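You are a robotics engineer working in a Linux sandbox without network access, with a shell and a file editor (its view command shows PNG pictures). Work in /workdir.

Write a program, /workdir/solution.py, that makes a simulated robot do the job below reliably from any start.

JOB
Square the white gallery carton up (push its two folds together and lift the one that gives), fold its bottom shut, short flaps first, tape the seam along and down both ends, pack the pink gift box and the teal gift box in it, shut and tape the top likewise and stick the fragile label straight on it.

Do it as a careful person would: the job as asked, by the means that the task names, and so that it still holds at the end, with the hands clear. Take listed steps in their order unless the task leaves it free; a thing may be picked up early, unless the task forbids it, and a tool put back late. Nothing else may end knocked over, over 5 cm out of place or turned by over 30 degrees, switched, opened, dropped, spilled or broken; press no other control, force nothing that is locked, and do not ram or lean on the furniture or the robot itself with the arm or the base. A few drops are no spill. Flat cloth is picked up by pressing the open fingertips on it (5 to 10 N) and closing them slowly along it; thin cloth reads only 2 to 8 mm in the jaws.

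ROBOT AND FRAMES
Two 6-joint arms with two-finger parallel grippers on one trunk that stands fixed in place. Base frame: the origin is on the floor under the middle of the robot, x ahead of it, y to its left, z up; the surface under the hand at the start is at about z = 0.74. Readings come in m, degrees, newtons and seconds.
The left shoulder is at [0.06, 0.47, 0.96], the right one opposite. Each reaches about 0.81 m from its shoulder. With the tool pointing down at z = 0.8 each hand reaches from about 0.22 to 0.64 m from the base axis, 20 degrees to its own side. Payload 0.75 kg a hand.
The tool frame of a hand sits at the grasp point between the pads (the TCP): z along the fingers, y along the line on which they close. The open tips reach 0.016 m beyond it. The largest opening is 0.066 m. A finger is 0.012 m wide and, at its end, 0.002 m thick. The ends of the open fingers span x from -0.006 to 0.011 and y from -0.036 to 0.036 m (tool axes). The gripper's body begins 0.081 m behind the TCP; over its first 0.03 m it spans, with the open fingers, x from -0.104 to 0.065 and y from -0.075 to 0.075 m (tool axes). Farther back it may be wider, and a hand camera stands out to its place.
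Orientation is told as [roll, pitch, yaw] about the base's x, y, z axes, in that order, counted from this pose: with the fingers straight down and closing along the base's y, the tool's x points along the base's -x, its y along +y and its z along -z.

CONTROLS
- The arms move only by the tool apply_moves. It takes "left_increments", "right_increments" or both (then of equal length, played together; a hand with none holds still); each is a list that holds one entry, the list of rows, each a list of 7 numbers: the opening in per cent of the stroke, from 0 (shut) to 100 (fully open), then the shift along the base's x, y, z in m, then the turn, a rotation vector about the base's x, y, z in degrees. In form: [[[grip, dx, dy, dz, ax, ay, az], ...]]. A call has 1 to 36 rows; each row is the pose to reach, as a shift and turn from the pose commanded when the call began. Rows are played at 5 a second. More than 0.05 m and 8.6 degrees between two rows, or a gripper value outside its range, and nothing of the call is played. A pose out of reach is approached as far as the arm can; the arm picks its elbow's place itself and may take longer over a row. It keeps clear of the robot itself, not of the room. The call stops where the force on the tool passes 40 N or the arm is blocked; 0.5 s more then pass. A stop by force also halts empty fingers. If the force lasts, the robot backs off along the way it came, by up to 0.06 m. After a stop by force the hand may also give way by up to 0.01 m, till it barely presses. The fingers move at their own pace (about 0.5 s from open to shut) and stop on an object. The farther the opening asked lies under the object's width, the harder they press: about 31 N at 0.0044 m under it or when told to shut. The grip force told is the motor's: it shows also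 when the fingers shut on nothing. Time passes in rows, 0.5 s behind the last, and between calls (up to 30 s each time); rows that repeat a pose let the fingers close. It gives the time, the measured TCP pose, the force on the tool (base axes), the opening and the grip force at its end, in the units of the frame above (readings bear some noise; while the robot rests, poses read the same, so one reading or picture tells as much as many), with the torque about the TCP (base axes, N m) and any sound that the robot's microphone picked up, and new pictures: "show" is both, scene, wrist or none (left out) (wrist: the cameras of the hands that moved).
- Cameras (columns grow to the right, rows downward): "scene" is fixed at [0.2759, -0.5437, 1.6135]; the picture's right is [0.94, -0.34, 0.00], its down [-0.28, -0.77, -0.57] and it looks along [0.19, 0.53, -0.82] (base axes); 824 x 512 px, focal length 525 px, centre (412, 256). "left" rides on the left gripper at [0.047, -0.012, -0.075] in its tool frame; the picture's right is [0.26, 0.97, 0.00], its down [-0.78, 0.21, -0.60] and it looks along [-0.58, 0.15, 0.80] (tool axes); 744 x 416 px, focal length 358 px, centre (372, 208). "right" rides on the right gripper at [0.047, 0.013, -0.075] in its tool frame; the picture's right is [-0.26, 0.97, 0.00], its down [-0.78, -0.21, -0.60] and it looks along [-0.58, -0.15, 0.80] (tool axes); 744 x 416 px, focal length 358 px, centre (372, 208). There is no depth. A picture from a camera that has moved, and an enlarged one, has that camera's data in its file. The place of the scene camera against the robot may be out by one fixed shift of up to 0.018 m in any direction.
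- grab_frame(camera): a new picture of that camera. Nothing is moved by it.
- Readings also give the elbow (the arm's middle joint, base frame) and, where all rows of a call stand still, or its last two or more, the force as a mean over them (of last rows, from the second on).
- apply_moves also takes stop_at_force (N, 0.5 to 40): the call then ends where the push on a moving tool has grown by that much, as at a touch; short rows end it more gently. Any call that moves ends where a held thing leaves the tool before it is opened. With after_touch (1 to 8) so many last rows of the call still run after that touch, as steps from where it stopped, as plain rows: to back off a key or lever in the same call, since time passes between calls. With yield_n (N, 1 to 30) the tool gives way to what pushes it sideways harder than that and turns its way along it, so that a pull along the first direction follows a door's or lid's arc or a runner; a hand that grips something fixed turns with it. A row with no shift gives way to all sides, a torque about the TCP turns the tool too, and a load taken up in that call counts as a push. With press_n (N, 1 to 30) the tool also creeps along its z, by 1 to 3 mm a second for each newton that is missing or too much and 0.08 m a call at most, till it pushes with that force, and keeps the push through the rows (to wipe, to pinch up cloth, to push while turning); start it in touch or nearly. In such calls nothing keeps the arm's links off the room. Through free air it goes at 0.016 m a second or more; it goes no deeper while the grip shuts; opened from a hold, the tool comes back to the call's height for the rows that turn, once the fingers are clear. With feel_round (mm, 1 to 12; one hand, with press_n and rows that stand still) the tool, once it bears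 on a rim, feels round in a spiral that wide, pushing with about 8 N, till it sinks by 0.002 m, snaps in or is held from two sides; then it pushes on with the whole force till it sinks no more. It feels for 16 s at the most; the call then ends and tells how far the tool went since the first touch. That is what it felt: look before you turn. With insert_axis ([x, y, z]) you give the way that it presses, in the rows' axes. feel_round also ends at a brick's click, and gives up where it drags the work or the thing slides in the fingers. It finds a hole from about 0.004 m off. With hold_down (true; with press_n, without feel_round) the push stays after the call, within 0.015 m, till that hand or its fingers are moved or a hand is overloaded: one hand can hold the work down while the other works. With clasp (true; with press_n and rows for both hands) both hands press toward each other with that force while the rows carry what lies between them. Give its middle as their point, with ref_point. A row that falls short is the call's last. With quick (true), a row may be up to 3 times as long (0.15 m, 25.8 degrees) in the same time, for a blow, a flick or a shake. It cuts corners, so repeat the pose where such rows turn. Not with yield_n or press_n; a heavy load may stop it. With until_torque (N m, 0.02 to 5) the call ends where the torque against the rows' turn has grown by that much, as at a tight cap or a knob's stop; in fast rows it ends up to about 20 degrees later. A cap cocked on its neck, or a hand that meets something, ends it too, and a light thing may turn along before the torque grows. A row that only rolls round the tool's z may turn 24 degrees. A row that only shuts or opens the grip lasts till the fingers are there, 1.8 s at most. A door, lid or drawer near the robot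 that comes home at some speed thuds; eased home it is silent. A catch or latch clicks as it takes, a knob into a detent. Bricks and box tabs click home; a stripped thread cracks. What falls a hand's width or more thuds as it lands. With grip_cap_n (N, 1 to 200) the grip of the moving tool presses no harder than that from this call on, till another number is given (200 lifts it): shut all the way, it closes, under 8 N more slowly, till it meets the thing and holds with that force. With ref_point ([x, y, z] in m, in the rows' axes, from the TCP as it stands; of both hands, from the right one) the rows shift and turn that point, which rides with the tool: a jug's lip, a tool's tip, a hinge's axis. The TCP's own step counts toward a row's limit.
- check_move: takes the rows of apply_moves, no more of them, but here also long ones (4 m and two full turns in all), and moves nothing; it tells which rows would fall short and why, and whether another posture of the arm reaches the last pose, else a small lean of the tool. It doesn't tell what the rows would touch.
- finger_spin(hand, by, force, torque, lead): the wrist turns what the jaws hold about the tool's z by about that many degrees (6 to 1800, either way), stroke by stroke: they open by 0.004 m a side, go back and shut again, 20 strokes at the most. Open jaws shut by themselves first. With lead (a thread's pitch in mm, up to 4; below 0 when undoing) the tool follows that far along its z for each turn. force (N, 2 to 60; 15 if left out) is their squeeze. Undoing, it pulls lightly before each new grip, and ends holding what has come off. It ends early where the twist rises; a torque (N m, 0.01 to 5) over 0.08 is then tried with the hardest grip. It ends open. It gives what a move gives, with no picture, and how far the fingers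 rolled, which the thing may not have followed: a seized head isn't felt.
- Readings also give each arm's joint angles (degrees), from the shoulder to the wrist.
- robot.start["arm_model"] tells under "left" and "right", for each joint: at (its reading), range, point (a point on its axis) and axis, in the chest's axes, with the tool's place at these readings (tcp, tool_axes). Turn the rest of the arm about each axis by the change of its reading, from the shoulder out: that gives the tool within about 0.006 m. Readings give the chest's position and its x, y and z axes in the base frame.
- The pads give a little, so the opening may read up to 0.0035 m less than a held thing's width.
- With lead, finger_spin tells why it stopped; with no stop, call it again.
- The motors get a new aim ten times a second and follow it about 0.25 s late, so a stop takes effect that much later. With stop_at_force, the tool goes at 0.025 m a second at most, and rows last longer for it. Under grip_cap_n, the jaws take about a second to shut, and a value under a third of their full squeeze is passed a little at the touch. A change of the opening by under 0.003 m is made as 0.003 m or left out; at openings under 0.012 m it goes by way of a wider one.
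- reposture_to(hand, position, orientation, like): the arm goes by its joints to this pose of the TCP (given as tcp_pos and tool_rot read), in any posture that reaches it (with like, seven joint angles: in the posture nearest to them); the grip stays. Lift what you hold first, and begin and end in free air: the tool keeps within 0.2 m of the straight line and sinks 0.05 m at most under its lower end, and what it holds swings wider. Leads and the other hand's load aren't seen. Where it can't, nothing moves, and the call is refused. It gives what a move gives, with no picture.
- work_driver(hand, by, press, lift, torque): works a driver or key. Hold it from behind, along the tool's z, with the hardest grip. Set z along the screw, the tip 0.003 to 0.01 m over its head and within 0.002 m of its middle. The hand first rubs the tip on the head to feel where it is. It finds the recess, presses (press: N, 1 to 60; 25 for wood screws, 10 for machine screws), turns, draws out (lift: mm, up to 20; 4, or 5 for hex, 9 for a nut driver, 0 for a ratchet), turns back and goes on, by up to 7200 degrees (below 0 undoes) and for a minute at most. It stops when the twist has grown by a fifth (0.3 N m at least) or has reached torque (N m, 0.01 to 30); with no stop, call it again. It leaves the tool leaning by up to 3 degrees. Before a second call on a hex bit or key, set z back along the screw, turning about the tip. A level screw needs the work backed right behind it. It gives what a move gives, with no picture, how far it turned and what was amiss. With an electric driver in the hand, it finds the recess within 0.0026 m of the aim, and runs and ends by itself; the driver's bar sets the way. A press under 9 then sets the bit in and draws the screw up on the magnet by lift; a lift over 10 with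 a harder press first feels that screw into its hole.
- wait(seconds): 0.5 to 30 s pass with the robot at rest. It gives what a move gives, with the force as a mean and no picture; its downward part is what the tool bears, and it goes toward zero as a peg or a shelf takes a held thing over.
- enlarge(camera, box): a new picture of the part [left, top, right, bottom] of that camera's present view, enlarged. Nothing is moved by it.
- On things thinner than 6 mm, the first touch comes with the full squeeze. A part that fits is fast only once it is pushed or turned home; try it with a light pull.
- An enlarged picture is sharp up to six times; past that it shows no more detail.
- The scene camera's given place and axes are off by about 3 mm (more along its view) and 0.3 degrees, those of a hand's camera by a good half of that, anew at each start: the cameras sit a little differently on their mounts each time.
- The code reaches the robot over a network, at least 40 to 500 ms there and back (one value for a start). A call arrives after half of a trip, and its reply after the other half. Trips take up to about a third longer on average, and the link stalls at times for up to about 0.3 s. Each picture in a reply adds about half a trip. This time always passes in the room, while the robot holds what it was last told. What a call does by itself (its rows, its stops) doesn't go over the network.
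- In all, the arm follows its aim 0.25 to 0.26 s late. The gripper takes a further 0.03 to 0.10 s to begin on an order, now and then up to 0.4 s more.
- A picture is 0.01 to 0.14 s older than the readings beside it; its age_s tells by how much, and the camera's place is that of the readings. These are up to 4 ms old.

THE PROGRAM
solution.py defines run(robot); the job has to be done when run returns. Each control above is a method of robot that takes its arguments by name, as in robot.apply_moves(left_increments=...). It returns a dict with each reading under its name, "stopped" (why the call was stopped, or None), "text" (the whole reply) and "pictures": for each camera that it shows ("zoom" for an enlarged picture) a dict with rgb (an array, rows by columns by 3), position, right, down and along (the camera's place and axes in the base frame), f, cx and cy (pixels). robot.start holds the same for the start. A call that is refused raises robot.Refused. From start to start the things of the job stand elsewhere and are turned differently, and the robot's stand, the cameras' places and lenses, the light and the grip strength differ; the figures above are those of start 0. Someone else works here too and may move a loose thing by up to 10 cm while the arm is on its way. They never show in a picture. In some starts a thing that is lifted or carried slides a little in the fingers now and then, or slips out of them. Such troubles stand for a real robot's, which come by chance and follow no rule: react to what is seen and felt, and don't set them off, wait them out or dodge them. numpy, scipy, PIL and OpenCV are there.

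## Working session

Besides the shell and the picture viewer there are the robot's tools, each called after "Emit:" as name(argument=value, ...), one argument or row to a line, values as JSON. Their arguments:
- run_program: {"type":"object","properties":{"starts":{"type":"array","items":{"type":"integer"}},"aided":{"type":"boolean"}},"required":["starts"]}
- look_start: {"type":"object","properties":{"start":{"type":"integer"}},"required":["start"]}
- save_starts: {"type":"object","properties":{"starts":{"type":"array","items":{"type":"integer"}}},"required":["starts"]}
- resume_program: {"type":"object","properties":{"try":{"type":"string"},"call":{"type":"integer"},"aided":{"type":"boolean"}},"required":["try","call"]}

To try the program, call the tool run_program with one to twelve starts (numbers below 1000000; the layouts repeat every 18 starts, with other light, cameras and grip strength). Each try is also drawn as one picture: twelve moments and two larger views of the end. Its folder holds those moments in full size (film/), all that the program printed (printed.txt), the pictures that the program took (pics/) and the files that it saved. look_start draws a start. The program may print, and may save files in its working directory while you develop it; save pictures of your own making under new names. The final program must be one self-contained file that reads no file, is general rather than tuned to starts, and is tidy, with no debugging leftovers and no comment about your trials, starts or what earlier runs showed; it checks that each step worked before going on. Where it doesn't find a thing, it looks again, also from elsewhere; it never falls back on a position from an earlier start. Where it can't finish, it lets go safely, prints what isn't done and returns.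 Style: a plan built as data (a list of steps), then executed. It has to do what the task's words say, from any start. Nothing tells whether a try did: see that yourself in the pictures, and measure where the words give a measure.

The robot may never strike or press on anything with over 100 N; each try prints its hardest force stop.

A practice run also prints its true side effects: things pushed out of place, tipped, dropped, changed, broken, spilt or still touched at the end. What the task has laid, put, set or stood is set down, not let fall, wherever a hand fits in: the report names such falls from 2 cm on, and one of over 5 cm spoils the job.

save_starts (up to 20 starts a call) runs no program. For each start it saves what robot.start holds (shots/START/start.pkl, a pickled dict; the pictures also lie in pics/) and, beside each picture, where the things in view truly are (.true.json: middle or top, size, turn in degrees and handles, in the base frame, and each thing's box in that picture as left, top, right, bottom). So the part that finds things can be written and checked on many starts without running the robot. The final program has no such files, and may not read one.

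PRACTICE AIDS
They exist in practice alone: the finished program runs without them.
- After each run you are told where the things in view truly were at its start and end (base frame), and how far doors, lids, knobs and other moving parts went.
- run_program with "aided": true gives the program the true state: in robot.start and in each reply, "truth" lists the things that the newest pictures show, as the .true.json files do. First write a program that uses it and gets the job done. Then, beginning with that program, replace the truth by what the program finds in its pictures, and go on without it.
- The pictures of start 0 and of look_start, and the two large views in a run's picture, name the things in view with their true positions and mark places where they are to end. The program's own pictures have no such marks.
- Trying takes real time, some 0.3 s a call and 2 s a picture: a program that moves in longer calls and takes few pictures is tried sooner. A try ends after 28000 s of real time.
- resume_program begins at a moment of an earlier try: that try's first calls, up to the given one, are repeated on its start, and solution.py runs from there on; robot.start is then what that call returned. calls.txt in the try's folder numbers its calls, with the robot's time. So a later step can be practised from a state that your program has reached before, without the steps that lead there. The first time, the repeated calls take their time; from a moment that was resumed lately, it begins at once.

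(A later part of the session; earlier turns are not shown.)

```bash
cd /workdir; cat src/h_sight.py src/i_eyes.py; cat dev/dev3.py
```

```text
# ------------------------------------------------- fitting shapes to pictures

STEPS = 24    # samples on either side of an edge
SURE = 0.7    # the share of a thing's border that has to be borne out


class Outline:
    """The edges of a thing that one view shows: pixels, normals, and on which side the thing lies."""

    def __init__(self, view, thing):
        points, ways = thing.edges()
        body, eye = thing.body(), view.frame.p
        index = np.nonzero(view.shows(points))[0]
        index = index[~body.grown(-0.0003).hide(eye, points[index])]
        along = view.project(points[index] + 0.001 * ways[index]) - view.project(points[index])
        scale = view.f / view.frame.local(points[index])[:, 2]
        clear = np.linalg.norm(along, axis=1) > 0.00025 * scale
        self.view, self.index, self.scale = view, index[clear], scale[clear]
        self.points, self.along = points[self.index], unit(along[clear])
        self.pixels, self.normals = view.project(self.points), self.along[:, ::-1] * vec(1, -1)
        beside = self.pixels + np.multiply.outer(vec(-0.002, -0.0005, 0.0005, 0.002), self.normals * self.scale[:, None])
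        coloured = thing.coloured_toward(eye, eye + view.rays(beside.reshape(-1, 2))).reshape(4, -1)
        self.side = np.trunc(vec(1, 1, -1, -1) @ coloured / 2)

    def offsets(self, points, frame=None):
        """How far across its edge each point of another pose of the thing appears, in metres."""
        return ((self.view.project(points[self.index], frame) - self.pixels) * self.normals).sum(1) / self.scale

    def profiles(self, colour, reach):
        """Across each edge: how much the picture looks like an edge there, and like the thing's border."""
        across = np.linspace(-reach, reach, 2 * STEPS + 1) * self.scale[:, None]
        lines = self.pixels[:, None] + across[..., None] * self.normals[:, None]
        gap = np.maximum(0.8, 1.5 * reach / STEPS * self.scale)[:, None, None] * self.normals[:, None]
        run = (0.0012 * self.scale)[:, None, None] * self.along[:, None]
        change = sum(self.view.tint(lines + gap + k * run) - self.view.tint(lines - gap + k * run) for k in (-1, 0, 1))
        strength = np.linalg.norm(change * vec(1, 1.5, 1.5), axis=-1) / 3
        like = sum(self.view.likeness(colour, lines - k * gap) - self.view.likeness(colour, lines + k * gap)
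                   for k in (0.5, 1.5, 3)) / 3
        seen = self.view.within(lines)
        return seen * strength / (strength + 0.15), seen * like * self.side[:, None]

    def judge(self, colour):
        """Marks the points at which the picture has an edge, and those at which it has the thing's border.
        Gives the evidence for the outline as a whole."""
        edge, border = (profile[:, STEPS - 2:STEPS + 3].max(1) for profile in self.profiles(colour, 0.014))
        self.sharp, self.borne = edge > 0.4, border > 0.25
        return (edge - 0.35).sum() + (border - 0.25 * np.abs(self.side)).sum()


def climb(profiles, slopes, start, reach):
    """The change of parameters, in spreads, that lays the edges best on their profiles."""
    random, n = np.random.default_rng(0), len(start)
    slopes = (slopes * STEPS / reach).astype(np.float32)
    rows = np.arange(len(profiles), dtype=np.float32)
    profiles = profiles.astype(np.float32)

    def score(changes):
        columns = STEPS + changes.astype(np.float32) @ slopes.T
        values = cv2.remap(profiles, columns, np.broadcast_to(rows, columns.shape).copy(), cv2.INTER_LINEAR,
                           borderValue=0.1)
        return values.sum(1) - ((start + changes) ** 2).sum(1)

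    moving = np.maximum((np.abs(slopes) > 0.2 * np.abs(slopes).max(0)).mean(0), 0.02) ** -0.5
    metric = (slopes * moving).T @ (slopes * moving) / len(slopes) / (0.35 * STEPS) ** 2 + np.eye(n)
    spread = np.linalg.inv(metric)
    best, cover = np.zeros(n), spread
    for _ in range(12):
        changes = random.multivariate_normal(best, cover, 300)
        elite = changes[np.argsort(-score(changes))[:30]]
        cover = 0.3 * cover + 0.7 * (elite - best).T @ (elite - best) / len(elite) * 0.7
        best = elite.mean(0)
    for size in (2.0, 0.3):
        for k in range(n):
            changes = best + np.outer(np.linspace(-size, size, 41), np.eye(n)[k]) / np.sqrt(metric[k, k])
            best = changes[np.argmax(score(changes))]
    return best


class Fit:
    """build(parameters), fitted to views. Borne is the share of the thing's border that the pictures
    bear out; slack is how loosely they fix each parameter, in spreads."""

    def __init__(self, build, spread, views, reaches=(0.024, 0.009, 0.004)):
        spread = np.asarray(spread, float)
        p, self.borne, self.merit, self.slack = np.zeros(len(spread)), 0.0, 0.0, np.ones(len(spread))
        for reach in reaches + (None,):
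            self.thing = build(p * spread)
            self.outlines = [o for o in (Outline(view, self.thing) for view in views) if len(o.index)]
            border = sum(np.abs(o.side).sum() for o in self.outlines)
            if border < 8:
                return
            nudged = [build((p + 0.01 * e) * spread).edges()[0] for e in np.eye(len(p))]
            slopes = np.concatenate([np.column_stack([o.offsets(points) / 0.01 for points in nudged])
                                     for o in self.outlines])
            if reach:
                profiles = np.concatenate([sum(o.profiles(self.thing.colour, reach)) for o in self.outlines])
                p = p + climb(profiles, slopes, p, reach)
        for o in self.outlines:
            o.judge(self.thing.colour)
        widest = max(self.outlines, key=lambda o: np.abs(o.side).sum())
        self.borne = max(sum(o.borne.sum() for o in self.outlines) / border,
                         widest.borne.sum() / (np.abs(widest.side).sum() + 5))
        firm = slopes[np.concatenate([o.sharp | o.borne for o in self.outlines])] / 0.004
        self.slack = np.sqrt(np.diag(np.linalg.inv(firm.T @ firm + np.eye(len(p)))))
        self.merit = self.sure() + self.borne + len(firm) / (len(slopes) + 20)

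    def sure(self):
        return self.borne > SURE and self.slack[:3].max() < 0.4


def border_contrast(thing, views, shifts):
    """For each shift of the thing, how well its colour ends at its border, from -1 to 1."""
    score, count = np.zeros(len(shifts)), np.zeros(len(shifts))
    (points, ways), body = thing.edges(), thing.body()
    some = np.linspace(0, len(points) - 1, min(len(points), 240)).astype(int)
    points, ways = points[some], ways[some]
    tiles = np.round(shifts / 0.12) @ vec(1, 100, 0)
    for view in views:
        for tile in np.unique(tiles):
            here = tiles == tile
            eye = view.frame.p - shifts[here].mean(0)
            aside = unit(np.cross(ways, points - eye))
            behind, ahead = (body.hide(eye, points + s * 0.0007 * aside, 9) for s in (-1, 1))
            border = behind != ahead
            if not border.any():
                continue
            outward = aside[border] * np.where(behind[border], 0.007, -0.007)[:, None]
            inner, outer = (view.project(points[border] + s * outward + shifts[here, None]) for s in (-1, 1))
            seen = view.open_at(inner) & view.open_at(outer)
            contrast = view.likeness(thing.colour, inner) - view.likeness(thing.colour, outer)
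            score[here] += (seen * contrast).mean(1)
            count[here] += seen.mean(1)
    return score / (np.maximum(count, 0.6) + 0.2)


def locate(guesses, views, shifts, most=5):
    """The likeliest shifted guesses, no two of them alike."""
    found = []
    for thing in guesses:
        middles = thing.body().middle
        pixels = [view.project(middles[::len(middles) // 3 + 1] + shifts[:, None]) for view in views]
        likely = shifts[np.max([view.open_at(p) * view.likeness(thing.colour, p)
                                for view, p in zip(views, pixels)], axis=(0, 2)) > 0.5]
        if len(likely):
            scores = border_contrast(thing, views, likely)
            found.append((scores.max(), thing.at(thing.frame + likely[np.argmax(scores)])))
    best = []
    for _, thing in sorted(found, key=lambda f: -f[0]):
        if not any(np.abs(thing.edges()[0] - better.edges()[0]).max() < 0.025 for better in best):
            best.append(thing)
        if len(best) == most:
            break
    return best


def evidence(thing, views):
    return sum(outline.judge(thing.colour) for outline in (Outline(view, thing) for view in views) if len(outline.index))


def best_fit(things, views):
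    return max((Fit(thing.varied, thing.spread, views) for thing in things), key=lambda fit: fit.merit, default=None)


def grid(xs, ys, step):
    x, y = np.meshgrid(np.arange(xs[0], xs[1] + 1e-6, step), np.arange(ys[0], ys[1] + 1e-6, step))
    return np.column_stack([x.ravel(), y.ravel(), np.zeros(x.size)])


# ----------------------------------------------------------------- looking

RESTS = [vec(waist, lean, elbow, 0, 180 - lean - elbow, 0) for lean, elbow in ((-15, 125), (-25, 105))
         for waist in range(-50, 71, 20)]
ERROR_SPREAD = np.r_[[1, 1, 1, 3, 3, 4], [4] * 3, [2] * 3, [0.2] * 3]
SCENE_SPREAD = np.r_[[10] * 3, [0.4] * 3]
TABLE_GRID = grid((0.26, 0.72), (-0.74, 0.44), 0.008)
NEARBY = grid((-0.12, 0.12), (-0.12, 0.12), 0.008)


def looking(h, point, yaw, pitch, roll, distance):
    """The tool frame from which the hand's camera sees the point clear of the fingers."""
    gaze = unit(vec(-0.66, 0.1 if h == 'left' else -0.1, 0.75))
    return placed(point, aimed(yaw, pitch, roll), CAMERA_PLACE[h] + distance * gaze)


class Eyes(Mover):
    """Takes pictures, and keeps the things' places and the robot's own errors up to date."""

    def __init__(self, robot):
        super().__init__(robot)
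        self.held = {}     # hand: what it holds
        self.casts = {}    # each camera's colour cast
        self.overview = None    # a whole picture of the scene camera
        self.views = []         # those of the last glance

    def own_boxes(self, h, q=None):
        return arm_boxes(self.arms[h], self.q(h) if q is None else q, self.tool(h))

    def picture(self, camera, name=None, points=None):
        """A view for finding the named thing; the scene camera's is enlarged round the points."""
        picture = None
        if camera == 'scene' and points is not None:
            pixels, size = self.overview.project(points), np.array(self.overview.rgb.shape[1::-1])
            middle, half = (pixels.min(0) + pixels.max(0)) / 2, np.ptp(pixels, axis=0) / 2 + 0.05 * self.overview.f
            half = np.minimum(max(half / size) * size, size / 2)
            middle = np.clip(middle, half, size - half)
            box = np.r_[middle - half, middle + half].astype(int).tolist()
            picture = self.call('enlarge', camera='scene', box=box)['pictures']['zoom']
        view = self.view(camera, picture)
        view.arms = Boxes.join([finger_boxes(self.width(h)).at(self.pose(h)) if h == camera else
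                                arm_boxes(self.arms[h], self.q(h), hand_boxes(self.width(h))).grown(0.003)
                                for h in HANDS])
        view.blockers = Boxes.join([view.arms] + [thing.boxes() for other_name, thing in self.things.items()
                                                  if other_name not in (name, 'clutter')]
                                   + [load.at(self.pose(h)) for h, load in self.loads.items()
                                      if load is not None and self.held[h].name != name])
        view.cast = self.casts.get(camera, np.zeros(3))
        return view

    def clear_view(self, points, hands=HANDS):
        """Takes out of the scene camera's way whichever of these arms hides the points."""
        points = points[::max(1, len(points) // 150)]
        for h in hands:
            def hidden(q):
                return self.own_boxes(h, q).grown(0.01).hide(self.overview.frame.p, points).mean()
            if hidden(self.goal[h]) > 0.06:
                self.rest(h, hidden)

    def rest(self, h, cost=lambda q: 0):
        rests = np.array(RESTS)
        free = rests[arm_boxes(self.arms[h], rests, self.tool(h)).gaps(self.surroundings(h), 0.04) > 0.03]
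        if not len(free):
            raise Trouble(f'there is no place for the {h} arm to wait')
        self.travel(h, min(free, key=lambda q: cost(q) + abs(q[0] - min(self.goal[h][0], 10)) / 3000))

    def lookouts(self, h, point, distances, facing, within):
        """Joint angles from which the hand's camera sees the point from about this side, the handiest first."""
        def a_look(*option):
            return [looking(h, point, *option)]

        options = [(yaw, pitch, roll, distance) for distance in distances for roll in (0, 60, -60, 120, -120, 180)
                   for pitch in (0, -20, 25, 50) for yaw in range(-90, 91, 30)]
        options = [o for o in options if unit(a_look(*o)[0](CAMERA_PLACE[h]) - point) @ facing >= cosd(within)]
        ranking = self.choose(h, a_look, options, skip=0)
        return [q[0] for score, _, q in ranking if score > 0.6 * ranking[0][0]]

    def point_camera(self, h, point, distance, facing=Z, within=45):
        self.travel(h, self.lookouts(h, point, [distance], facing, within)[0], STROKE if self.loads[h] is None else None)
        self.call('wait', seconds=0.5)

    def look(self, h, name, *where):
        self.point_camera(h, *where)
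        return self.picture(h, name)

    def sight(self, view, carton, spread, reaches):
        """The outline of the flat carton in a view whose camera may be out by this much, or None."""
        middle = carton.frame.p + grid((-0.08, 0.08), (-0.12, 0.12), 0.01)
        middle = middle[view.shows(middle)]
        if len(middle) < 30:
            return None
        view.cast = view.cast + np.median(view.tint(view.project(middle)[None])[0], 0) * vec(0, 1, 1)
        fit = Fit(lambda p: carton.at(carton.frame.turned(spin(p[:3]), view.frame.p) + p[3:]),
                  np.repeat(spread, 3), [view], reaches)
        return fit.outlines[0] if fit.borne > SURE else None

    def adjust(self, carton, outlines):
        """Finds the errors of arms and cameras, and the carton's place, that explain its outlines."""
        spread = np.r_[ERROR_SPREAD, ERROR_SPREAD, SCENE_SPREAD, 0.02, 0.02, 3]
        points = carton.frame.local(carton.edges()[0])

        def parts(x):
            x = x * spread
            return {'left': x[:15], 'right': x[15:30], None: x[30:36]}, carton.moved(*x[36:])

        def misses(x):
            errors, moved = parts(x)
            offsets = [o.offsets(moved.frame(points), o.view.camera(errors[o.view.arm and o.view.arm.name]))[o.sharp]
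                       * np.sqrt(20 / o.sharp.sum()) / 0.0004 for o in outlines]
            return np.concatenate(offsets + [x])

        solution = least_squares(misses, np.zeros(len(spread)), loss='soft_l1', f_scale=3)
        errors, moved = parts(solution.x)
< truncated lines 282-302 >
...sited], axis=0) if visited else -np.arange(len(postures))
                visited.append(postures[np.argmax(apart)])
                self.travel(h, visited[-1], STROKE)
                self.call('wait', seconds=0.6)
                outline = self.sight(self.picture(h, 'carton'), carton, (4, 0.008), (0.07, 0.03, 0.012, 0.005, 0.003))
                if outline is not None:
                    good.append(outline)
            if len(good) < 5:
                return False
            self.casts[h] = np.median([o.view.cast for o in good], 0)
            outlines += good
            self.rest(h)
        last = from_above()
        if first is None or last is None:
            return False
        common, i, j = np.intersect1d(first.index, last.index, return_indices=True)
        if np.median(np.linalg.norm(first.points[i] - last.points[j], axis=1)) > 0.004:
            return False
        self.casts['scene'] = last.view.cast
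        self.things['carton'] = self.adjust(carton, outlines + [first, last])
        return True

    def find_flat_carton(self):
        table = grid((0.3, 0.7), (-0.45, 0.35), 0.02) + Z * TABLE_TOP
        self.clear_view(table)
        view = self.picture('scene', 'carton')
        table = table[view.shows(table)]
        wood = np.median(view.tint(view.project(table)[None])[0], 0)
        view.cast = self.casts['scene'] = view.cast + (wood - vec(0, 0.33, 0.04)) * vec(0, 1, 1)
        guesses = locate([flat_carton().moved(0, 0, turn) for turn in range(-30, 31, 6)], [view], TABLE_GRID, 2)
        fit = max((Fit(lambda p: guess.moved(*p), Thing.spread, [view]) for guess in guesses),
                  key=lambda fit: fit.merit, default=None)
        if fit is None or fit.borne < 0.5:
            raise Trouble('the flat carton was not found')
        self.things['carton'] = carton = fit.thing
        behind = np.arange(carton.frame.p[0] + 0.15, 0.95, 0.005)
        strips = np.stack(np.broadcast_arrays(behind[:, None], carton.frame.p[1] + np.linspace(-0.2, 0.2, 41), TABLE_TOP), -1)
        white = view.likeness('white', view.project(strips)).mean(1) > 0.25
        self.things.setdefault('board', Thing(Frame(vec(behind[np.argmax(np.r_[white[:-1], True])], 0, TABLE_TOP)), BOARD_SHAPE))

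    def match(self, thing, views):
        """The best fit of the thing at its known place or, failing that, anywhere near it."""
        fit = Fit(thing.varied, thing.spread, views)
        if fit.sure() and fit.borne > 0.88:
            return fit
        guesses = locate([thing.moved(0, 0, turn) for turn in range(-40, 41, 8)], views, NEARBY, 3)
        return max([fit, best_fit(guesses, views) or fit], key=lambda f: f.merit + 0.05 * (f is fit))

    def adopt(self, name, views):
        fit = self.match(self.things[name], views)
        if fit.sure():
            self.things[name] = fit.thing
        return fit.sure()

    def glance(self, name, *hands):
        """Tells whether the thing is found with the scene camera and those of these hands, which stay put."""
        points, cameras = self.things[name].edges()[0], hands
        if self.overview.within(self.overview.project(points)).mean() > 0.5:
            self.clear_view(points, [h for h in HANDS if h not in hands])
            cameras = 'scene', *hands
        self.views = [self.picture(camera, name, points) for camera in cameras]
        return bool(cameras) and self.adopt(name, self.views)

    def see(self, name):
        """Finds a thing anew: with the arms out of the way, else from the nearer hand, else all over the table."""
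        if not self.glance(name):
            middle = self.things[name].edges()[0].mean(0)
            h = HANDS[int(middle[1] < -0.1)]
            if h in self.held or not self.adopt(name, [self.look(h, name, middle, 0.33)]):
                self.search(name, self.things[name])
        return self.things[name]

    def search(self, name, thing):
        """Looks for a thing all over the table, with the scene camera and then with those of the hands."""
        table = TABLE_GRID + Z * TABLE_TOP
        guesses = [thing.moved(0, 0, turn) for turn in range(-180, 180, 10)]
        guesses = [guess.at(guess.frame - guess.frame.p * vec(1, 1, 0)) for guess in guesses]
        for camera, y in (('scene', 0), ('right', -0.5), ('left', 0.2), ('right', -0.2), ('left', 0)):
            if camera == 'scene':
                self.clear_view(table)
                view = self.picture('scene', name, table)
            else:
                view = self.look(camera, name, vec(0.47, y, TABLE_TOP), 0.36)
                self.rest(camera)
            fit = best_fit(locate(guesses, [view], TABLE_GRID), [view])
            if fit and fit.sure():
                self.things[name] = fit.thing
                return
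        raise Trouble(f'the {name} was not found')
import os, glob, pickle, builtins, time
def print(*a):
    with open('log.txt','a') as f: f.write(' '.join(str(x) for x in a)+'\n')
np.set_printoptions(suppress=True,linewidth=200)
class _P(pickle.Pickler):
    def reducer_override(s,o):
        if isinstance(o,type) and globals().get(o.__name__) is o and o.__module__ not in('builtins',) and not o.__module__.startswith(('numpy','scipy')): return eval,(f'__import__("builtins")._G["{o.__name__}"]',)
        return NotImplemented
builtins._G=globals()
def _get(s): d={k:v for k,v in s.__dict__.items() if k!='tints'}; d['rgb']=cv2.imencode('.jpg',s.rgb,[cv2.IMWRITE_JPEG_QUALITY,97,cv2.IMWRITE_JPEG_SAMPLING_FACTOR,cv2.IMWRITE_JPEG_SAMPLING_FACTOR_444])[1]; return d
def _set(s,d): s.__dict__.update(d); s.rgb=cv2.imdecode(d['rgb'],1)
View.__getstate__=_get; View.__setstate__=_set
def dump(o,path):
    os.makedirs(os.path.dirname(path),exist_ok=True)
    with open(path,'wb') as f: _P(f).dump(o)
def mm(v): return (np.asarray(v)*1000).round().astype(int)
NAMES={90:'front',0:'left',180:'right',270:'back'}
def true_carton(T,like=None):
    "the carton from the truth, named like the one given"
    n=max(t['n'] for k,t in T.items() if k.startswith('carton'))
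    wall=max((T[k] for k in ('carton left wall','carton right wall','carton back wall') if k in T),key=lambda t:t['n'])
    th=wall['now'] if 'back' not in wall['name'] else 180-wall['now']
    C=Carton(Frame(Z*0),th-90,{(s,e):T.get(f'carton {NAMES[s]} {w} flap',{'now':0})['now'] for s in SIDES for e,w in((1,'bottom'),(-1,'top'))},90)
    A,B=[],[]
    for s in SIDES:
        t=T.get(f'carton {NAMES[s]} wall' if s!=90 else 'carton')
        if t and t['n']==n: A.append(C.wall(s).p); B.append(t['centre'])
        if t and t['n']==n and s!=90: A.append(C.wall(s).p+Z*0.1); B.append(np.array(t['centre'])+0.1*np.array(t['axis']))
        for e,w in((1,'bottom'),(-1,'top')):
            t=T.get(f'carton {NAMES[s]} {w} flap')
            if t and t['n']==n: A+=[C.flap(s,e).p,C.flap(s,e)(0,0,0.035)]; B+=[t['pivot'],t['centre']]
    A,B=np.array(A),np.array(B); R=Rotation.align_vectors(B-B.mean(0),A-A.mean(0))[0].as_matrix()
    C=C.at(Frame(B.mean(0)-R@A.mean(0),R)); C.res=np.abs(C.frame(A)-B).max()
    if like is not None:
        if C.frame.R[:,2]@like.frame.R[:,2]<0: C=C.from_other_end()
        C=C.facing(like.frame.R[:,0])
    return C
def tell(C): return f"{mm(C.frame.p)} psi{heading(C.frame.R[:,0]):.0f} up{C.frame.R[2,2]:.2f} sk{C.skew:.0f} {[round(C.flaps[s,1]) for s in SIDES]} {[round(C.flaps[s,-1]) for s in SIDES]}".replace(', ',',')
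def differ(C,T): return f"d{mm(C.frame.p-T.frame.p)} r{rotvec(C.frame.R@T.frame.R.T).round().astype(int)} sk{C.skew-T.skew:.0f} {[round(C.flaps[s,1]-T.flaps[s,1]) for s in SIDES]} {[round(C.flaps[s,-1]-T.flaps[s,-1]) for s in SIDES]}".replace(', ',',')
TRUE={'gun':'red tape gun','feeder':'fragile label','label':'fragile label'}
def compare(name,thing,T):
    try:
        if name=='carton': t=true_carton(T,thing); return 'T'+tell(t)+' | '+differ(thing,t)
        t=T[TRUE.get(name,name)]; c=thing.frame(0,0,GIFT[2]/2 if name in GIFTS else 0)
        return f"T{mm(t['centre'])} yaw{t.get('yaw')} tilt{t.get('tilt')} d{mm(c-t['centre'])} dyaw{wrap(heading(thing.frame.R[:,0])-t.get('yaw',0),90):.1f}"
    except Exception as e: return 'no truth '+tell(thing) if name=='carton' else 'no truth '+str(mm(thing.frame.p))
_Base=globals().get('Job',Eyes)
class Dev(_Base):
    def __init__(s,robot):
        super().__init__(robot); s.n=0; s.truth={}; s.t0=time.time(); s.dry=type(robot).__name__=='R'
        if not s.dry and robot.start['time']>1:
            best=(9e9,)
            for f in sorted(glob.glob('/workdir/runs/*/st/index.txt'))[::-1]:
                for l in open(f):
                    x=np.array(l.split(),float); best=min(best,(round(np.abs(x[1:]-s.key()).sum(),4),-int(f.split('/')[3][:3]),f[:-9]+f'{int(x[0])}.pkl'))
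            print('resumed',best); d=pickle.load(open(best[2],'rb')); [d.pop(k,0) for k in('dry','t0')]; s.__dict__.update(d)
        s.note(robot.start)
    def note(s,r):
        for t in r.get('truth') or []: s.truth[t['name'].replace('white gallery ','')]={**t,'n':s.n}
    def save(s):
        if s.dry: return
        d={k:v for k,v in s.__dict__.items() if k not in('robot','views','move')}; d['reading']={k:v for k,v in s.reading.items() if k!='pictures'}; dump(d,f'st/{s.n}.pkl')
        open('st/index.txt','a').write(' '.join(map(str,[s.n,*s.key()]))+'\n')
    def key(s): return np.r_[s.reading['time']/100,s.reading['left_tcp_pos'],s.reading['right_tcp_pos']]
    def call(s,name,**k):
        r=super().call(name,**k); s.n+=1; s.note(r)
        extra=[l for l in r.get('text','').split('\n') if l and not l.startswith(('time','left_','right_','chest','left joints','right joints','stopped in','stops so far'))]
        if extra and name not in('grab_frame','enlarge'): print('  TEXT',s.n,str(extra)[:150])
        if r.get('stopped'): print('  STOP',s.n,r['stopped'][:110])
        return r
    def picture(s,camera,name=None,points=None):
        v=super().picture(camera,name,points)
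        if not s.dry: dump(dict(view=v,name=name,camera=camera,truth=s.truth,things=s.things,pose={h:s.pose(h) for h in HANDS}),f'v/{s.n:04}.pkl')
        return v
    def match(s,thing,views):
        f=super().match(thing,views); s.lastfit=f'{len(views)}v b{f.borne:.2f} s{f.slack[:3].max():.2f}'
        if not f.sure(): print('   unsure',s.n,s.lastfit)
        return f
    def adopt(s,name,views):
        if name=='carton' and globals().get('CHEAT'):
            t=s.match(s.things[name],views).thing; T=true_carton(s.truth,t); T=T.at(T.frame+s.gauge)
            bad=not t.frame.near(T.frame,0.004,2.5) or abs(t.skew-T.skew)>3 or max(abs(t.flaps[x,1]-T.flaps[x,1]) for x in SIDES)>6
            print(f'  see {s.n}',s.lastfit,'CHEAT' if bad else '','T'+tell(T),'|',differ(t,T)); s.things[name]=T if bad else t; return True
        r=super().adopt(name,views); print(f'  see {s.n} {name[:6]}',s.lastfit,compare(name,s.things[name],s.truth)); return r
    def least_fold(s,sides,*hands):
        r=super().least_fold(sides,*hands); print(f'  fold {s.n}',compare('carton',s.things['carton'],s.truth)); return r
    def see_gun(s):
        super().see_gun(); G=s.held['right'].grip; f=s.pose('right')@G.inverse(); t=s.truth.get('red tape gun')
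        print(f'  gun {s.n}',mm(G.p),rotvec(G.R@GUN_SUNK.R.T).round(1),t and mm(f.p-t['centre']))
    def find_things(s):
        c=s.things['carton']; s.gauge=(c.frame.p-true_carton(s.truth).frame.p)*vec(1,1,0) if s.truth else 0*Z; print('gauge',mm(s.gauge)); super().find_things()
    def search(s,name,thing):
        super().search(name,thing); print(f'  search {s.n} {name[:6]}',compare(name,s.things[name],s.truth))
    def approach(s,h,path,*a,**k):
        o=super().approach(h,path,*a,**k)
        if not s.dry: print('  ',s.n,h[0],path.__name__,[x for x in o if not isinstance(x,Frame)])
        return o
    def recover(s,trouble=None):
        import traceback
        if trouble: print('   at',s.n,[f'{f.name}:{f.lineno}' for f in traceback.extract_tb(trouble.__traceback__)][2:])
        s.troubles=getattr(s,'troubles',0)+1
        if s.troubles>globals().get('PATIENCE',0): raise KeyboardInterrupt
        super().recover(trouble)
    def st(s,*hs):
        for h in hs or HANDS:
            print(f"  [{s.n}] t={s.reading['time']:.0f} {h[0]} p{s.pose(h).p.round(4)} e{mm(s.pose(h).p-s.aim(h).p)} F{s.force(h)} w{s.width(h)} g{s.reading[h+'_gripper_force']}")
def why(g,h,frames,opening,ignore=(),skip=2):
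    "prints what limits a path"
    tool=g.tool(h,opening,skip)
    parts={'trunk':TRUNK,'table':TABLE,**{n:t.boxes() for n,t in g.things.items() if n not in ignore}}
    if other(h) not in ignore: parts['other']=arm_boxes(g.arms[other(h)],g.goal[other(h)],g.tool(other(h)))
    for q in sorted(g.arms[h].solve(frames),key=lambda q:-leeway(q).min())[:1]:
        print(' leeway',leeway(q).round().tolist(),'q4',q[:,4].round().tolist(),'q2min',q[:,2].min().round())
        if np.isfinite(q).all() and leeway(q).min()>-10:
            b=arm_boxes(g.arms[h],q,tool)
            for n,p in parts.items():
                d=b.gaps(p,0.02)
                if d.min()<0.015:
                    i=int(np.argmin(d)); k=np.argmin([Boxes(b.middle[i:i+1,j:j+1],b.axes[i:i+1,j:j+1],b.half[i:i+1,j:j+1]).gaps(p)[0] for j in range(b.middle.shape[1])])
                    print('   ',n,mm(d).tolist(),'box',k,'of',b.middle.shape[1])
def run(robot):
    g=Dev(robot)
    try: experiment(g)
    except KeyboardInterrupt: print('halted')
    except Exception as e:
        import traceback; print('TROUBLE',repr(e),[f'{f.name}:{f.lineno}' for f in traceback.extract_tb(e.__traceback__)][1:])
    g.save(); print('end call',g.n,'real',round(time.time()-g.t0),'cpu',round(time.process_time()))
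def trace(g,stop=99,cams=('scene',),hs=HANDS):
    "after each move: a picture, the true carton and the hands"
    mv=g.move; n=[0]
    def move(*a,**k):
        mv(*a,**k); n[0]+=1
        import inspect; f=[x for x in inspect.stack()[1:] if x.function not in('go','press','move','lift_off')][0]
        for c in cams: g.picture(c,'trace',(g.things.get('carton') or g.carried('right')).edges()[0] if c=='scene' else None)
        try: t=tell(true_carton(g.truth,g.things.get('carton')))
        except Exception: t=''
        print(f' trace {g.n} {f.function}:{f.lineno}',t); g.st(*[h for h in hs if h in k])
        if n[0]>=stop: del g.move; raise KeyboardInterrupt
    g.move=move
def true_gun(g):
    t=g.truth['red tape gun']; G=g.pose('right')@g.held['right'].grip.inverse(); c,hp=np.array(t['centre']),np.array(t['handles'][0])
    return Frame(c,spin(np.degrees(np.cross(unit(G.R@vec(-0.0935,-0.017,0)),unit(hp-c))))@G.R)
def gun_state(g,F,tag=''):
    G=true_gun(g); grip=g.held['right'].grip; N=g.pose('right')@grip.inverse(); D=true_carton(g.truth,g.things['carton'])
    print(f' {g.n} {tag} carton',mm(F.local(D.frame.p)),'roller',mm(F.local(G(GUN_ROLLER))),'read',mm(F.local(N(GUN_ROLLER))),'turn',rotvec(N.R.T@G.R).round(1),'eff',(g.effort('right',grip.local(GUN_ROLLER))@F.R).round(1),'w',g.width('right'))
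```

```bash
cd /workdir; cat src/k_square.py src/l_turn.py src/m_fold.py; cat dev/lib.py; cat dev/log
```

```text
# -------------------------------------------------------- squaring the carton

FLAT = -76    # under this skew, the carton counts as flat


class Squaring(Hands):
    """Opens the flat carton and sets it square."""

    def is_square(self):
        return abs(self.see('carton').skew) < 11

    def square_up(self):
        carton, place = self.things['carton'], self.handy_place()
        if carton.skew >= FLAT:
            with contextlib.suppress(NoPosture):
                return self.push_wall()
        elif carton.base().near(place, 0.014, 5):
            return self.lift_fold()
        self.slide(place)

    def handy_place(self):
        """A place for the carton's base, near its own, with the open end toward the left arm and room to unfold."""
        carton = self.things['carton']
        ys = np.clip(carton.base().p[1] + vec(0, -0.02, 0.02, -0.04, 0.04, -0.07, 0.07), -0.17, -0.02)
        places = [Frame(vec(0.46, y, carton.base().p[2]), rz(np.interp(y, (-0.17, -0.02), (-23, -10)))) for y in ys]
        return max(places, key=lambda place: min(0.004, *(
            self.room('carton', [place @ shape.base().inverse() @ shape.frame], shape)
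            for shape in (carton.sheared(-88), carton.sheared(45)))))

    def slide(self, place):
        """Presses the lying carton flat with a fingertip of each hand and drags it."""
        def on(base, angle, h, yaw, pitch, height=0.0):
            point = vec(-0.03, LENGTH / 2, 1.5 * CARD + height) - rx(-angle) @ Y * (0.03 if h == 'left' else WIDTH)
            return touching(base(point - Y * 0.1 * (h == 'right')), base.R @ aimed(yaw, pitch))

        def sliding_the_carton(*option):
            base, angle = self.things['carton'].base(), self.things['carton'].skew + 90
            return [on(base, angle, *option, 0.04), on(base, angle, *option, 0.004), on(base, 0, *option), on(place, 0, *option)]

        options = self.close_in('carton', *[Way(h, sliding_the_carton, [
            (h, -yaw * self.arms[h].side, pitch) for pitch in (25, 40, 55) for yaw in (45, 20, 70)], 0.0) for h in HANDS])
        carton = self.things['carton']
        base, angles = carton.base(), np.linspace(carton.skew + 90, 2, 5)
        self.move(0.008, **{o[0]: [on(base, angle, *o, 0.004) for angle in angles] for o in options})
        self.move(0.005, 2, 1, **{o[0]: [self.pressing(o[0], on(base.toward(place, t), 1, *o), -Z * 6)
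                                         for t in np.linspace(0, 1, 6)] for o in options})
        self.move(0.008, **{o[0]: [self.pose(o[0]) + Z * 0.005] + [on(place, angle, *o, 0.02) for angle in angles[::-1]]
                            for o in options})
        self.things['carton'] = carton.at(place @ base.inverse() @ carton.frame)

    def scoop(self, x, angle, radius=0.127, out=0.004):
        """The right hand, with its lower finger under the wall that rises at this angle to the free fold."""
        base = self.things['carton'].base()
        point = vec(x, -LENGTH / 2, 0) + rx(-angle) @ vec(0, -radius, -out)
        return placed(base(point), base.R @ rx(45) @ DOWN, fingertip(-1))

    def lift_fold(self):
        """The left hand holds the lower layer down by the ledge that its longer flap leaves;
        the right one gets a finger under the fold that gives and swings it up toward the other."""
        def pin(roll, x, z):
            base = self.things['carton'].base()
            return touching(base(x - CREASE[0] - FLAP, -0.02, z - CARD), base.R @ aimed(0, 42, roll))

        def under(radius, z):
            return self.scoop(-0.1, 0, radius, CARD - z)

        def pinning_the_ledge(roll):
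            return [pin(roll, -0.016, 0.04), pin(roll, 0, 0.005)]

        def lifting_the_fold():
            return [under(0.155, 0.04), under(0.131, 0.001), self.scoop(-0.1, 35), self.scoop(-0.1, 70)]

        _, (roll,) = self.close_in('carton', Way('right', lifting_the_fold, [()], STROKE),
                                   Way('left', pinning_the_ledge, [(90,), (-90,)], 0.0))
        self.move(0.01, left=pin(roll, -0.015, 0.008), right=under(0.148, 0.008))
        self.settle('left', 'right')
        self.move(0.005, hold=1, left=self.pressing('left', pin(roll, -0.015, 0), -Z * 4), right=under(0.148, -0.005))
        left, right = self.tip_height('left'), self.pose('right')(fingertip(-1))[2] - TABLE_TOP
        self.move(0.004, left=pin(roll, -0.012, left + 0.006), right=under(0.146, right + 0.001))
        self.settle('left')
        self.go('left', pin(roll, 0.001, left + 0.006), 0.003, hold=1)
        self.press('left', self.pose('left') - Z * (self.tip_height('left') - left - 0.003), -Z * 4)
        print('ledge', mm([left, right]), round((self.tip_height('left') - left) * 1000, 1))
        if not 0.0015 < self.tip_height('left') - left < 0.0052:
            raise Trouble('the finger has missed the lower flap')
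        self.go('right', under(0.13, right + 0.001), 0.003)
        self.go('right', [self.scoop(-0.1, angle) for angle in range(10, 71, 10)], 0.01, hold=3)
        self.go('right', [self.scoop(-0.1, angle) for angle in range(60, 14, -5)] + [self.scoop(-0.1, 15, 0.17)], 0.01)
        self.things['carton'] = self.things['carton'].sheared(-63)
        self.lift_off('left', 0.015)
        self.go('left', pin(roll, -0.016, 0.04))

    def push_wall(self):
        """With the lower flap held down, pushes the short wall far past upright, since it springs back."""
        def pin(lean, pitch, roll, y, x=0.0, z=0.0):
            base = self.things['carton'].base()
            return touching(base(x - 0.111, y, z), base.R @ rx(-lean) @ aimed(0, pitch, roll))

        def holding_the_flap(*option):
            return [pin(*option, -0.022, 0.05), pin(*option, -0.014, 0.012), pin(*option)]

        def pushing_the_wall():
            start = self.things['carton'].skew + 90
            return ([self.scoop(-0.02, start, 0.15, 0.02), self.scoop(-0.02, start, 0.127, 0.015)]
                    + [self.scoop(-0.02, angle) for angle in np.linspace(start, 145, 20)])

        options = [(lean, pitch, roll, y) for y in (-0.02, 0, 0.02) for lean in (0, 12) for pitch in (48, 52)
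                   for roll in (0, 90, -90)]
        where, _ = self.close_in('carton', Way('left', holding_the_flap, options, 0.0),
                                 Way('right', pushing_the_wall, [()], STROKE))
        self.go('left', [pin(*where, -0.014, 0.012), pin(*where, 0, 0.008)], 0.008)
        self.press('left', pin(*where), -Z * 8)
        self.go('right', pushing_the_wall()[1:], 0.015)
        self.call('wait', seconds=4)
        self.go('right', [self.scoop(-0.02, angle) for angle in range(140, 74, -5)] + [self.scoop(-0.02, 75, 0.15, 0.04)], 0.012)
        self.things['carton'] = self.things['carton'].sheared(-5)
        self.lift_off('left', 0.012)
        self.go('left', pin(*where, -0.022, 0.05))


# --------------------------------------------------------- turning the carton

FOLDING_PLACE = Frame(vec(0.42, -0.15, 0), rz(133))    # where both hands reach all flaps and the whole seam
FILLING_PLACE = Frame(vec(0.44, -0.27, 0), rz(115))    # where the right hand reaches into it
LID = 0.053    # the outside of the shut flaps, above the carton's middle


class Turning(Squaring):
    """Stands the carton on either end at a place of work."""

    def __init__(self, robot):
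        super().__init__(robot)
        self.end = 'bottom'    # the end toward which the carton's z points

    def stands(self, end, place):
        if end != self.end:
            self.end, self.things['carton'] = end, self.things['carton'].from_other_end()
        carton = self.things['carton'] = self.see('carton').facing(place.R[:, 0])
        return carton.frame.near(place + Z * carton.frame.p[2], 0.012, 6)

    def stand(self, end, place):
        if self.things['carton'].frame.R[2, 2] < -0.7:
            self.tip_over()
        else:
            self.carry(place)

    def low_way(self, goal, clearance):
        """Frames that take the carton to the goal, just clear of the table."""
        carton = self.things['carton']
        return [carton.at(carton.frame.toward(goal, t)).on_table().frame + Z * clearance for t in np.linspace(0, 1, 9)]

    def carry(self, place):
        """Takes the carton by a flap and the wall under it, and stands it at the place."""
        clearance = 0.002 if self.things['carton'].frame.R[2, 2] > 0.7 else 0.025

        def carrying_the_carton(side, roll, lean, turn, slant=0):
            carton = self.things['carton']
            grip = carton.wall(side) @ Frame(Z * 0.056, rx(lean) @ tool_axes(-Z, X * roll))
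            held = carton.frame.inverse() @ grip
            way = [frame @ held for frame in self.low_way(place @ Frame(Z * 0, rz(turn)), clearance)]
            down = way[-1] - Z * (clearance - 0.001)
            return [backed(grip, 0.1), grip] + way + [down, backed(down, 0.1)]

        def options():
            carton = self.things['carton']
            sides = [side for side in LONG + SHORT if carton.wall(side).R[2, 0] > -0.5 and carton.flaps[side, 1] < 12]
            turns = [turn for turn in (0, 180) if self.room('carton', self.low_way(
                place @ Frame(Z * 0, rz(turn)), clearance)[2:]) > 0.005]
            return [(side, roll, lean, turn) for side in sides for lean in (0, 15, -15) for roll in (1, -1) for turn in turns]

        path = carrying_the_carton(*self.close_in('carton', Way('right', carrying_the_carton, options, 0.03)))
        self.go('right', path[1], 0.015)
        self.take('right', 'carton', (0.0005, 0.008))
        self.go('right', path[2:-2], 0.015, turn=4)
        self.go('right', path[-2], 0.006)
        self.release('right', 0.03)
        self.go('right', path[-1])

    def tip_over(self):
        """Lays the carton that stands on its open flaps on a long wall, those flaps toward the robot.
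        The right hand pushes a short flap aside to take the near long flap by its end."""
        opening, inward = 0.028, 0.034

        def lower():
            return self.things['carton'].from_other_end().facing(FOLDING_PLACE.R[:, 0])

        def steady(yaw, pitch, roll, height=0.0):
            frame = lower().frame
            return placed(frame(0, 0, LID + height), frame.R @ aimed(yaw, pitch, roll), TIP)

        def steadying_the_carton(*option):
            return [steady(*option, 0.04), steady(*option)]

        def at_flap(depth):
            carton = lower()
            y = carton.frame.local(carton.flap(90, -1)(0, 0, 0.04))[1]
            return placed(carton.frame(-0.1035 + depth, y, -0.096), carton.frame.R @ aimed(0, 55), LEAD)

        def way(x, y):
            turn = lower().frame.inverse() @ self.things['carton'].frame
            return self.low_way(Frame(vec(x, y, 0), rz(90) @ rx(90)) @ turn, 0.012)

        def tipping_the_carton(x, y):
            held = self.things['carton'].frame.inverse() @ at_flap(inward)
            frames = [frame @ held for frame in way(x, y)]
            down = frames[-1] - Z * 0.012
            return [at_flap(-0.025), at_flap(0), at_flap(inward)] + frames + [down, down - Y * 0.06]

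        def options():
            return [(x, y) for y in (-0.1, -0.13, -0.16) for x in (0.46, 0.48) if self.room('carton', way(x, y)) > 0.008]

        place, where = self.close_in('carton', Way('right', tipping_the_carton, options, opening), Way(
            'left', steadying_the_carton,
            [(yaw, pitch, roll) for pitch in (60, 45) for yaw in (180, 160) for roll in (0, 180)], 0.05))
        path = tipping_the_carton(*place)
        self.go('left', steady(*where, 0.004), 0.01)
        self.press('left', steady(*where), -Z * 15)
        self.go('right', path[2], 0.004, hold=1)
        self.settle('right')
        self.take('right', 'carton', (0.0005, 0.008))
        self.lift_off('left', 0.06)
        self.things['carton'] = self.carried('right')
        self.rest('left')
        self.go('right', path[3], 0.008)
        self.go('right', path[4:-2], 0.015, turn=4)
        self.go('right', path[-2], 0.008)
        self.release('right', opening)
        self.go('right', path[-1], 0.01)
        carton = self.things['carton']
        self.things['carton'] = carton.bent({(max(SHORT, key=lambda side: -carton.wall(side).p[1]), 1): 18})


# ------------------------------------------------------------ folding flaps

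SHORT_SHUT = 85    # from here on, the long flaps pass over the short ones


class Folding(Turning):
    """Folds the upper flaps. Each has to go well past its place, since the card springs back."""

    def __init__(self, robot):
        super().__init__(robot)
        self.overbend = {}    # (end, side): the angle to which that short flap was last pushed

    def expect_flaps(self, angles):
        self.things['carton'] = self.things['carton'].bent({(side, 1): angle for side, angle in angles.items()})

    def least_fold(self, sides, *hands):
        """Measures these upper flaps, whatever their angles, and gives the smaller one."""
        if not self.glance('carton', *hands):
            self.see('carton')
            self.glance('carton', *hands)
        carton = self.things['carton']
        for side in sides:
            angles = range(-6, 112 if side in SHORT else 91, 3)
            carton = max((carton.bent({(side, 1): angle}) for angle in angles), key=lambda c: evidence(c, self.views))
        self.things['carton'] = Fit(carton.varied, carton.spread, self.views, (0.005, 0.003)).thing
        return min(self.things['carton'].flaps[side, 1] for side in sides)

    def short_flaps_shut(self):
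        frame = self.see('carton').frame
        if (self.end, 0) not in self.overbend:
            return False
        self.point_camera('left', frame(0, 0, CREASE[0]), 0.26, frame.R @ unit(Z + X), 20)
        return self.least_fold(SHORT, 'left') >= SHORT_SHUT

    def fold_short_flaps(self):
        carton = self.things['carton']
        if self.end == 'bottom' and max(carton.flaps[side, 1] for side in SHORT) < 15:
            self.break_crease()
        else:
            self.squeeze_short_flaps()

    def break_crease(self):
        """Bends one short flap by a pinch; that keeps the open tube from shearing flat."""
        def pinch(side, roll, lean, angle):
            return self.things['carton'].flap(side, 1, angle) @ Frame(Z * 0.06, rx(lean) @ tool_axes(-Z, X * roll))

        def bending_a_flap(*option):
            start = self.things['carton'].flaps[option[0], 1]
            return [pinch(*option, start) + Z * 0.05] + [pinch(*option, a) for a in np.linspace(start, 50, 6)]

        where = self.close_in('carton', Way('right', bending_a_flap, [
            (side, roll, lean) for lean in (0, 15, -15) for side in (180, 0) for roll in (1, -1)], 0.03))
        path = bending_a_flap(*where)
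        self.go('right', path[1], 0.015)
        self.go('right', 0.0, hold=3, options={'grip_cap_n': 20})
        self.go('right', path[2:], 0.008, turn=4, hold=2)
        self.go('right', [pinch(*where, 40), pinch(*where, 28)], 0.008, turn=4)
        self.go('right', 0.03, hold=2)
        self.go('right', backed(self.aim('right'), 0.06))
        self.expect_flaps({where[0]: 26})

    def squeeze_short_flaps(self):
        """Each hand pushes its flap in with one finger, then squeezes the crease between flap and wall."""
        sides, leans = {'right': 180, 'left': 0}, {'right': 0, 'left': 16}

        def at(h, angle, roll, out=0.0):
            def course(*values):
                return np.interp(angle, [0, 30, 60, 90, 110, 135, 160, 175], values)
            carton = self.things['carton']
            wall = carton.wall(sides[h])
            pitch = course(32, 25, 15, 8, 4, 0, 0, 0) + leans[h] * course(0.5, 0.6, 0.8, 1, 1, 1, 1, 1)
            R, opening = wall.R @ aimed(180, pitch, roll), course(50, 55, 63, 66, 65, 48, 20, 10) / 1000
            point = carton.flap(sides[h], 1, angle)(CARD / 2 + out + 0.002 * max(0, cosd(angle)), 0,
                                                    course(56, 56, 54, 50, 47, 42, 38, 36) / 1000)
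            return placed(point - R[:, 0] * 0.01, R, fingertip(-np.sign(R[:, 1] @ wall.R[:, 0]), opening)), opening

        def pushing(h, angle):
            frame, opening = at(h, angle, rolls[h])
            return self.pressing(h, frame, -Z * 4 * sind(angle) * ramp(angle - start(h), 0, 20)), opening

        def start(h):
            return self.things['carton'].flaps[sides[h], 1]

        def folding_a_short_flap(h, roll):
            return ([at(h, start(h), roll, 0.02)[0] + Z * (0.04 + 0.04 * sind(start(h)))]
                    + [at(h, angle, roll)[0] for angle in np.linspace(start(h), 175, 10)])

        rolls = dict(self.close_in('carton', *[Way(h, folding_a_short_flap, [(h, 90), (h, -90)], 0.055, (other(h),))
                                               for h in sides]))
        ends = {}
        for h, side in sides.items():
            last = self.overbend.get((self.end, side))
            ends[h] = 163 if last is None else min(175, last + 2 * max(0, 89 - start(h)))
            self.overbend[self.end, side] = ends[h]
        self.move(0.01, **{h: at(h, start(h), rolls[h], 0.008) for h in sides})
        self.settle(*sides)
        self.move(0.006, hold=1, options={'grip_cap_n': FULL_GRIP},
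                  **{h: [pushing(h, a) for a in np.linspace(start(h), ends[h], 30)] for h in sides})
        self.call('wait', seconds=9)
        self.move(0.01, hold=1, **{h: [at(h, a, rolls[h]) for a in np.linspace(ends[h], 75, 10)] for h in sides})
        self.move(**{h: self.aim(h) + Z * 0.08 for h in sides})
        self.expect_flaps({side: 88 for side in SHORT})

    def long_flaps_folded(self):
        return self.least_fold(LONG) > 36

    def fold_long_flaps(self):
        """Both hands lay the long flaps flat; they spring half open till the tape holds them."""
        sides = {'right': 90, 'left': 270}

        def at(h, angle, roll, yaw, out=0.0):
            carton = self.things['carton']
            point = carton.flap(sides[h], 1, angle)(CARD / 2 + 0.002 + out, 0, 0.056 - 0.008 * angle / 90)
            return placed(point, carton.wall(sides[h]).R @ aimed(180 + yaw, 55 - angle / 9, roll), TIP)

        def start(h):
            return self.things['carton'].flaps[sides[h], 1]

        def folding_a_long_flap(h, option):
            return [at(h, start(h), *option, 0.025) + Z * 0.02] + [at(h, a, *option) for a in np.linspace(start(h), 90, 7)]

        options = [(roll, yaw) for yaw in (0, 20, -20, 40, -40, 55, -55) for roll in (0, 90, -90, 180)]
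        ways = dict(self.close_in('carton', *[Way(h, folding_a_long_flap, [(h, o) for o in options], 0.0, (other(h),))
                                              for h in sides]))
        self.move(0.01, **{h: at(h, start(h), *ways[h], 0.006) for h in sides})
        self.settle(*sides)
        self.move(0.006, hold=1, **{h: [at(h, a, *ways[h]) for a in np.linspace(start(h), 92, 19)] for h in sides})
        self.call('wait', seconds=6)
        self.move(0.008, **{h: [at(h, a, *ways[h]) for a in range(90, 39, -10)] + [at(h, 40, *ways[h], 0.03)] for h in sides})
        self.expect_flaps({side: 46 for side in LONG})
"loads the sources for offline use"
import glob,pickle,builtins,json,sys,os,time
for _f in sorted(glob.glob('/workdir/src/[a-y]_*.py')): exec(compile(open(_f).read(),_f,'exec'))
_print=print
if os.path.exists('/workdir/dev/dev3.py'): exec(open('/workdir/dev/dev3.py').read()); print=_print
np.set_printoptions(suppress=True,linewidth=200)
def rundir(run): return glob.glob(f'/workdir/runs/{run}*')[0]
def state(run,n): return pickle.load(open(rundir(run)+f'/st/{n}.pkl','rb'))
from PIL import Image
def loadpic(path):
    p=json.load(open(path[:-4]+'.json')); p['rgb']=np.array(Image.open(path).convert('RGB')); return p
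def shot_truth(s):
    T={}
    for x in sorted(glob.glob(f'/workdir/shots/{s}/pics/*.true.json')):
        d=json.load(open(x))
        for t in (d if isinstance(d,list) else d.get('things',d)): T[t['name'].replace('white gallery ','')]=t
    return T
def plan_view(v,F,xr,yr,res=0.0005,grid=0.02):
    xs=np.arange(xr[0],xr[1],res); ys=np.arange(yr[1],yr[0],-res); P=F(np.stack([*np.meshgrid(xs,ys),np.zeros((len(ys),len(xs)))],-1))
    im=cv2.remap(v.rgb,v.project(P).astype(np.float32),None,cv2.INTER_LINEAR)
    if grid:
        for x in np.arange(np.ceil(xr[0]/grid),xr[1]/grid)*grid:
            u=int(round((x-xr[0])/res)); im[::3,min(u,len(xs)-1)]=(0,255,255); cv2.putText(im,f'{x*1000:.0f}',(u+1,10),0,0.35,(0,0,255))
        for y in np.arange(np.ceil(yr[0]/grid),yr[1]/grid)*grid:
            u=int(round((yr[1]-y)/res)); im[min(u,len(ys)-1),::3]=(0,255,255); cv2.putText(im,f'{y*1000:.0f}',(1,u-2),0,0.35,(0,0,255))
    return im
def overlay(v,thing,k=1.0,box=None):
    o=Outline(v,thing); im=cv2.resize(v.rgb,None,fx=k,fy=k,interpolation=cv2.INTER_AREA if k<1 else cv2.INTER_CUBIC)
    for u,s in zip((o.pixels+0.5)*k-0.5,o.side): cv2.circle(im,tuple(int(round(x*8)) for x in u),8,(255,0,0) if s else (0,0,255),-1,cv2.LINE_AA,3)
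    if box and len(o.pixels): a=np.maximum(o.pixels.min(0)*k-15,0).astype(int); b=(o.pixels.max(0)*k+15).astype(int); im=im[a[1]:b[1],a[0]:b[0]]
    return im
def show(ims,cols=1,name='m'):
    h=max(i.shape[0] for i in ims); w=max(i.shape[1] for i in ims); rows=-(-len(ims)//cols); M=np.zeros((rows*h,cols*w,3),np.uint8)
    for k,i in enumerate(ims): M[k//cols*h:k//cols*h+i.shape[0],k%cols*w:k%cols*w+i.shape[1]]=i if i.ndim==3 else i[...,None]
    Image.fromarray(M).save(f'/workdir/pics/{name}.png')
def saved(run,cam=None,name=None):
    "the saved pictures of a run"
    for f in sorted(glob.glob(rundir(run)+'/v/*.pkl')):
        d=pickle.load(open(f,'rb')); d['n']=int(f[-8:-4])
        if cam in (None,d['camera']) and name in (None,d['name']): yield d
#!/usr/bin/env python3
"log [run] [tail lines] [width]; '@n' is turned into the number to resume at"
import sys,glob,re,os
r=sys.argv[1] if len(sys.argv)>1 and sys.argv[1]!='-' else sorted(os.listdir('/workdir/runs'))[-1].split('_')[0]
n=int(sys.argv[2]) if len(sys.argv)>2 else 200; w=int(sys.argv[3]) if len(sys.argv)>3 else 220
for d in sorted(glob.glob(f'/workdir/runs/{r}*')):
    print('####',d.split('/')[-1])
    calls=[(int(l.split()[0]),float(l.split()[1])) for l in open(d+'/calls.txt') if l.split()[0].isdigit()] if os.path.exists(d+'/calls.txt') else []
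    f=d+'/log.txt' if os.path.exists(d+'/log.txt') else d+'/printed.txt'
    for l in open(f).read().split('\n')[-n-1:-1]:
        m=re.search(r'@(\d+) t([\d.]+)',l)
        if m and calls: l=l.replace(m.group(0),f'@{min(calls,key=lambda c:abs(c[1]-float(m.group(2))))[0]} t{m.group(2)}')
        print(l[:w if 'TROUBLE' not in l else 900])
```

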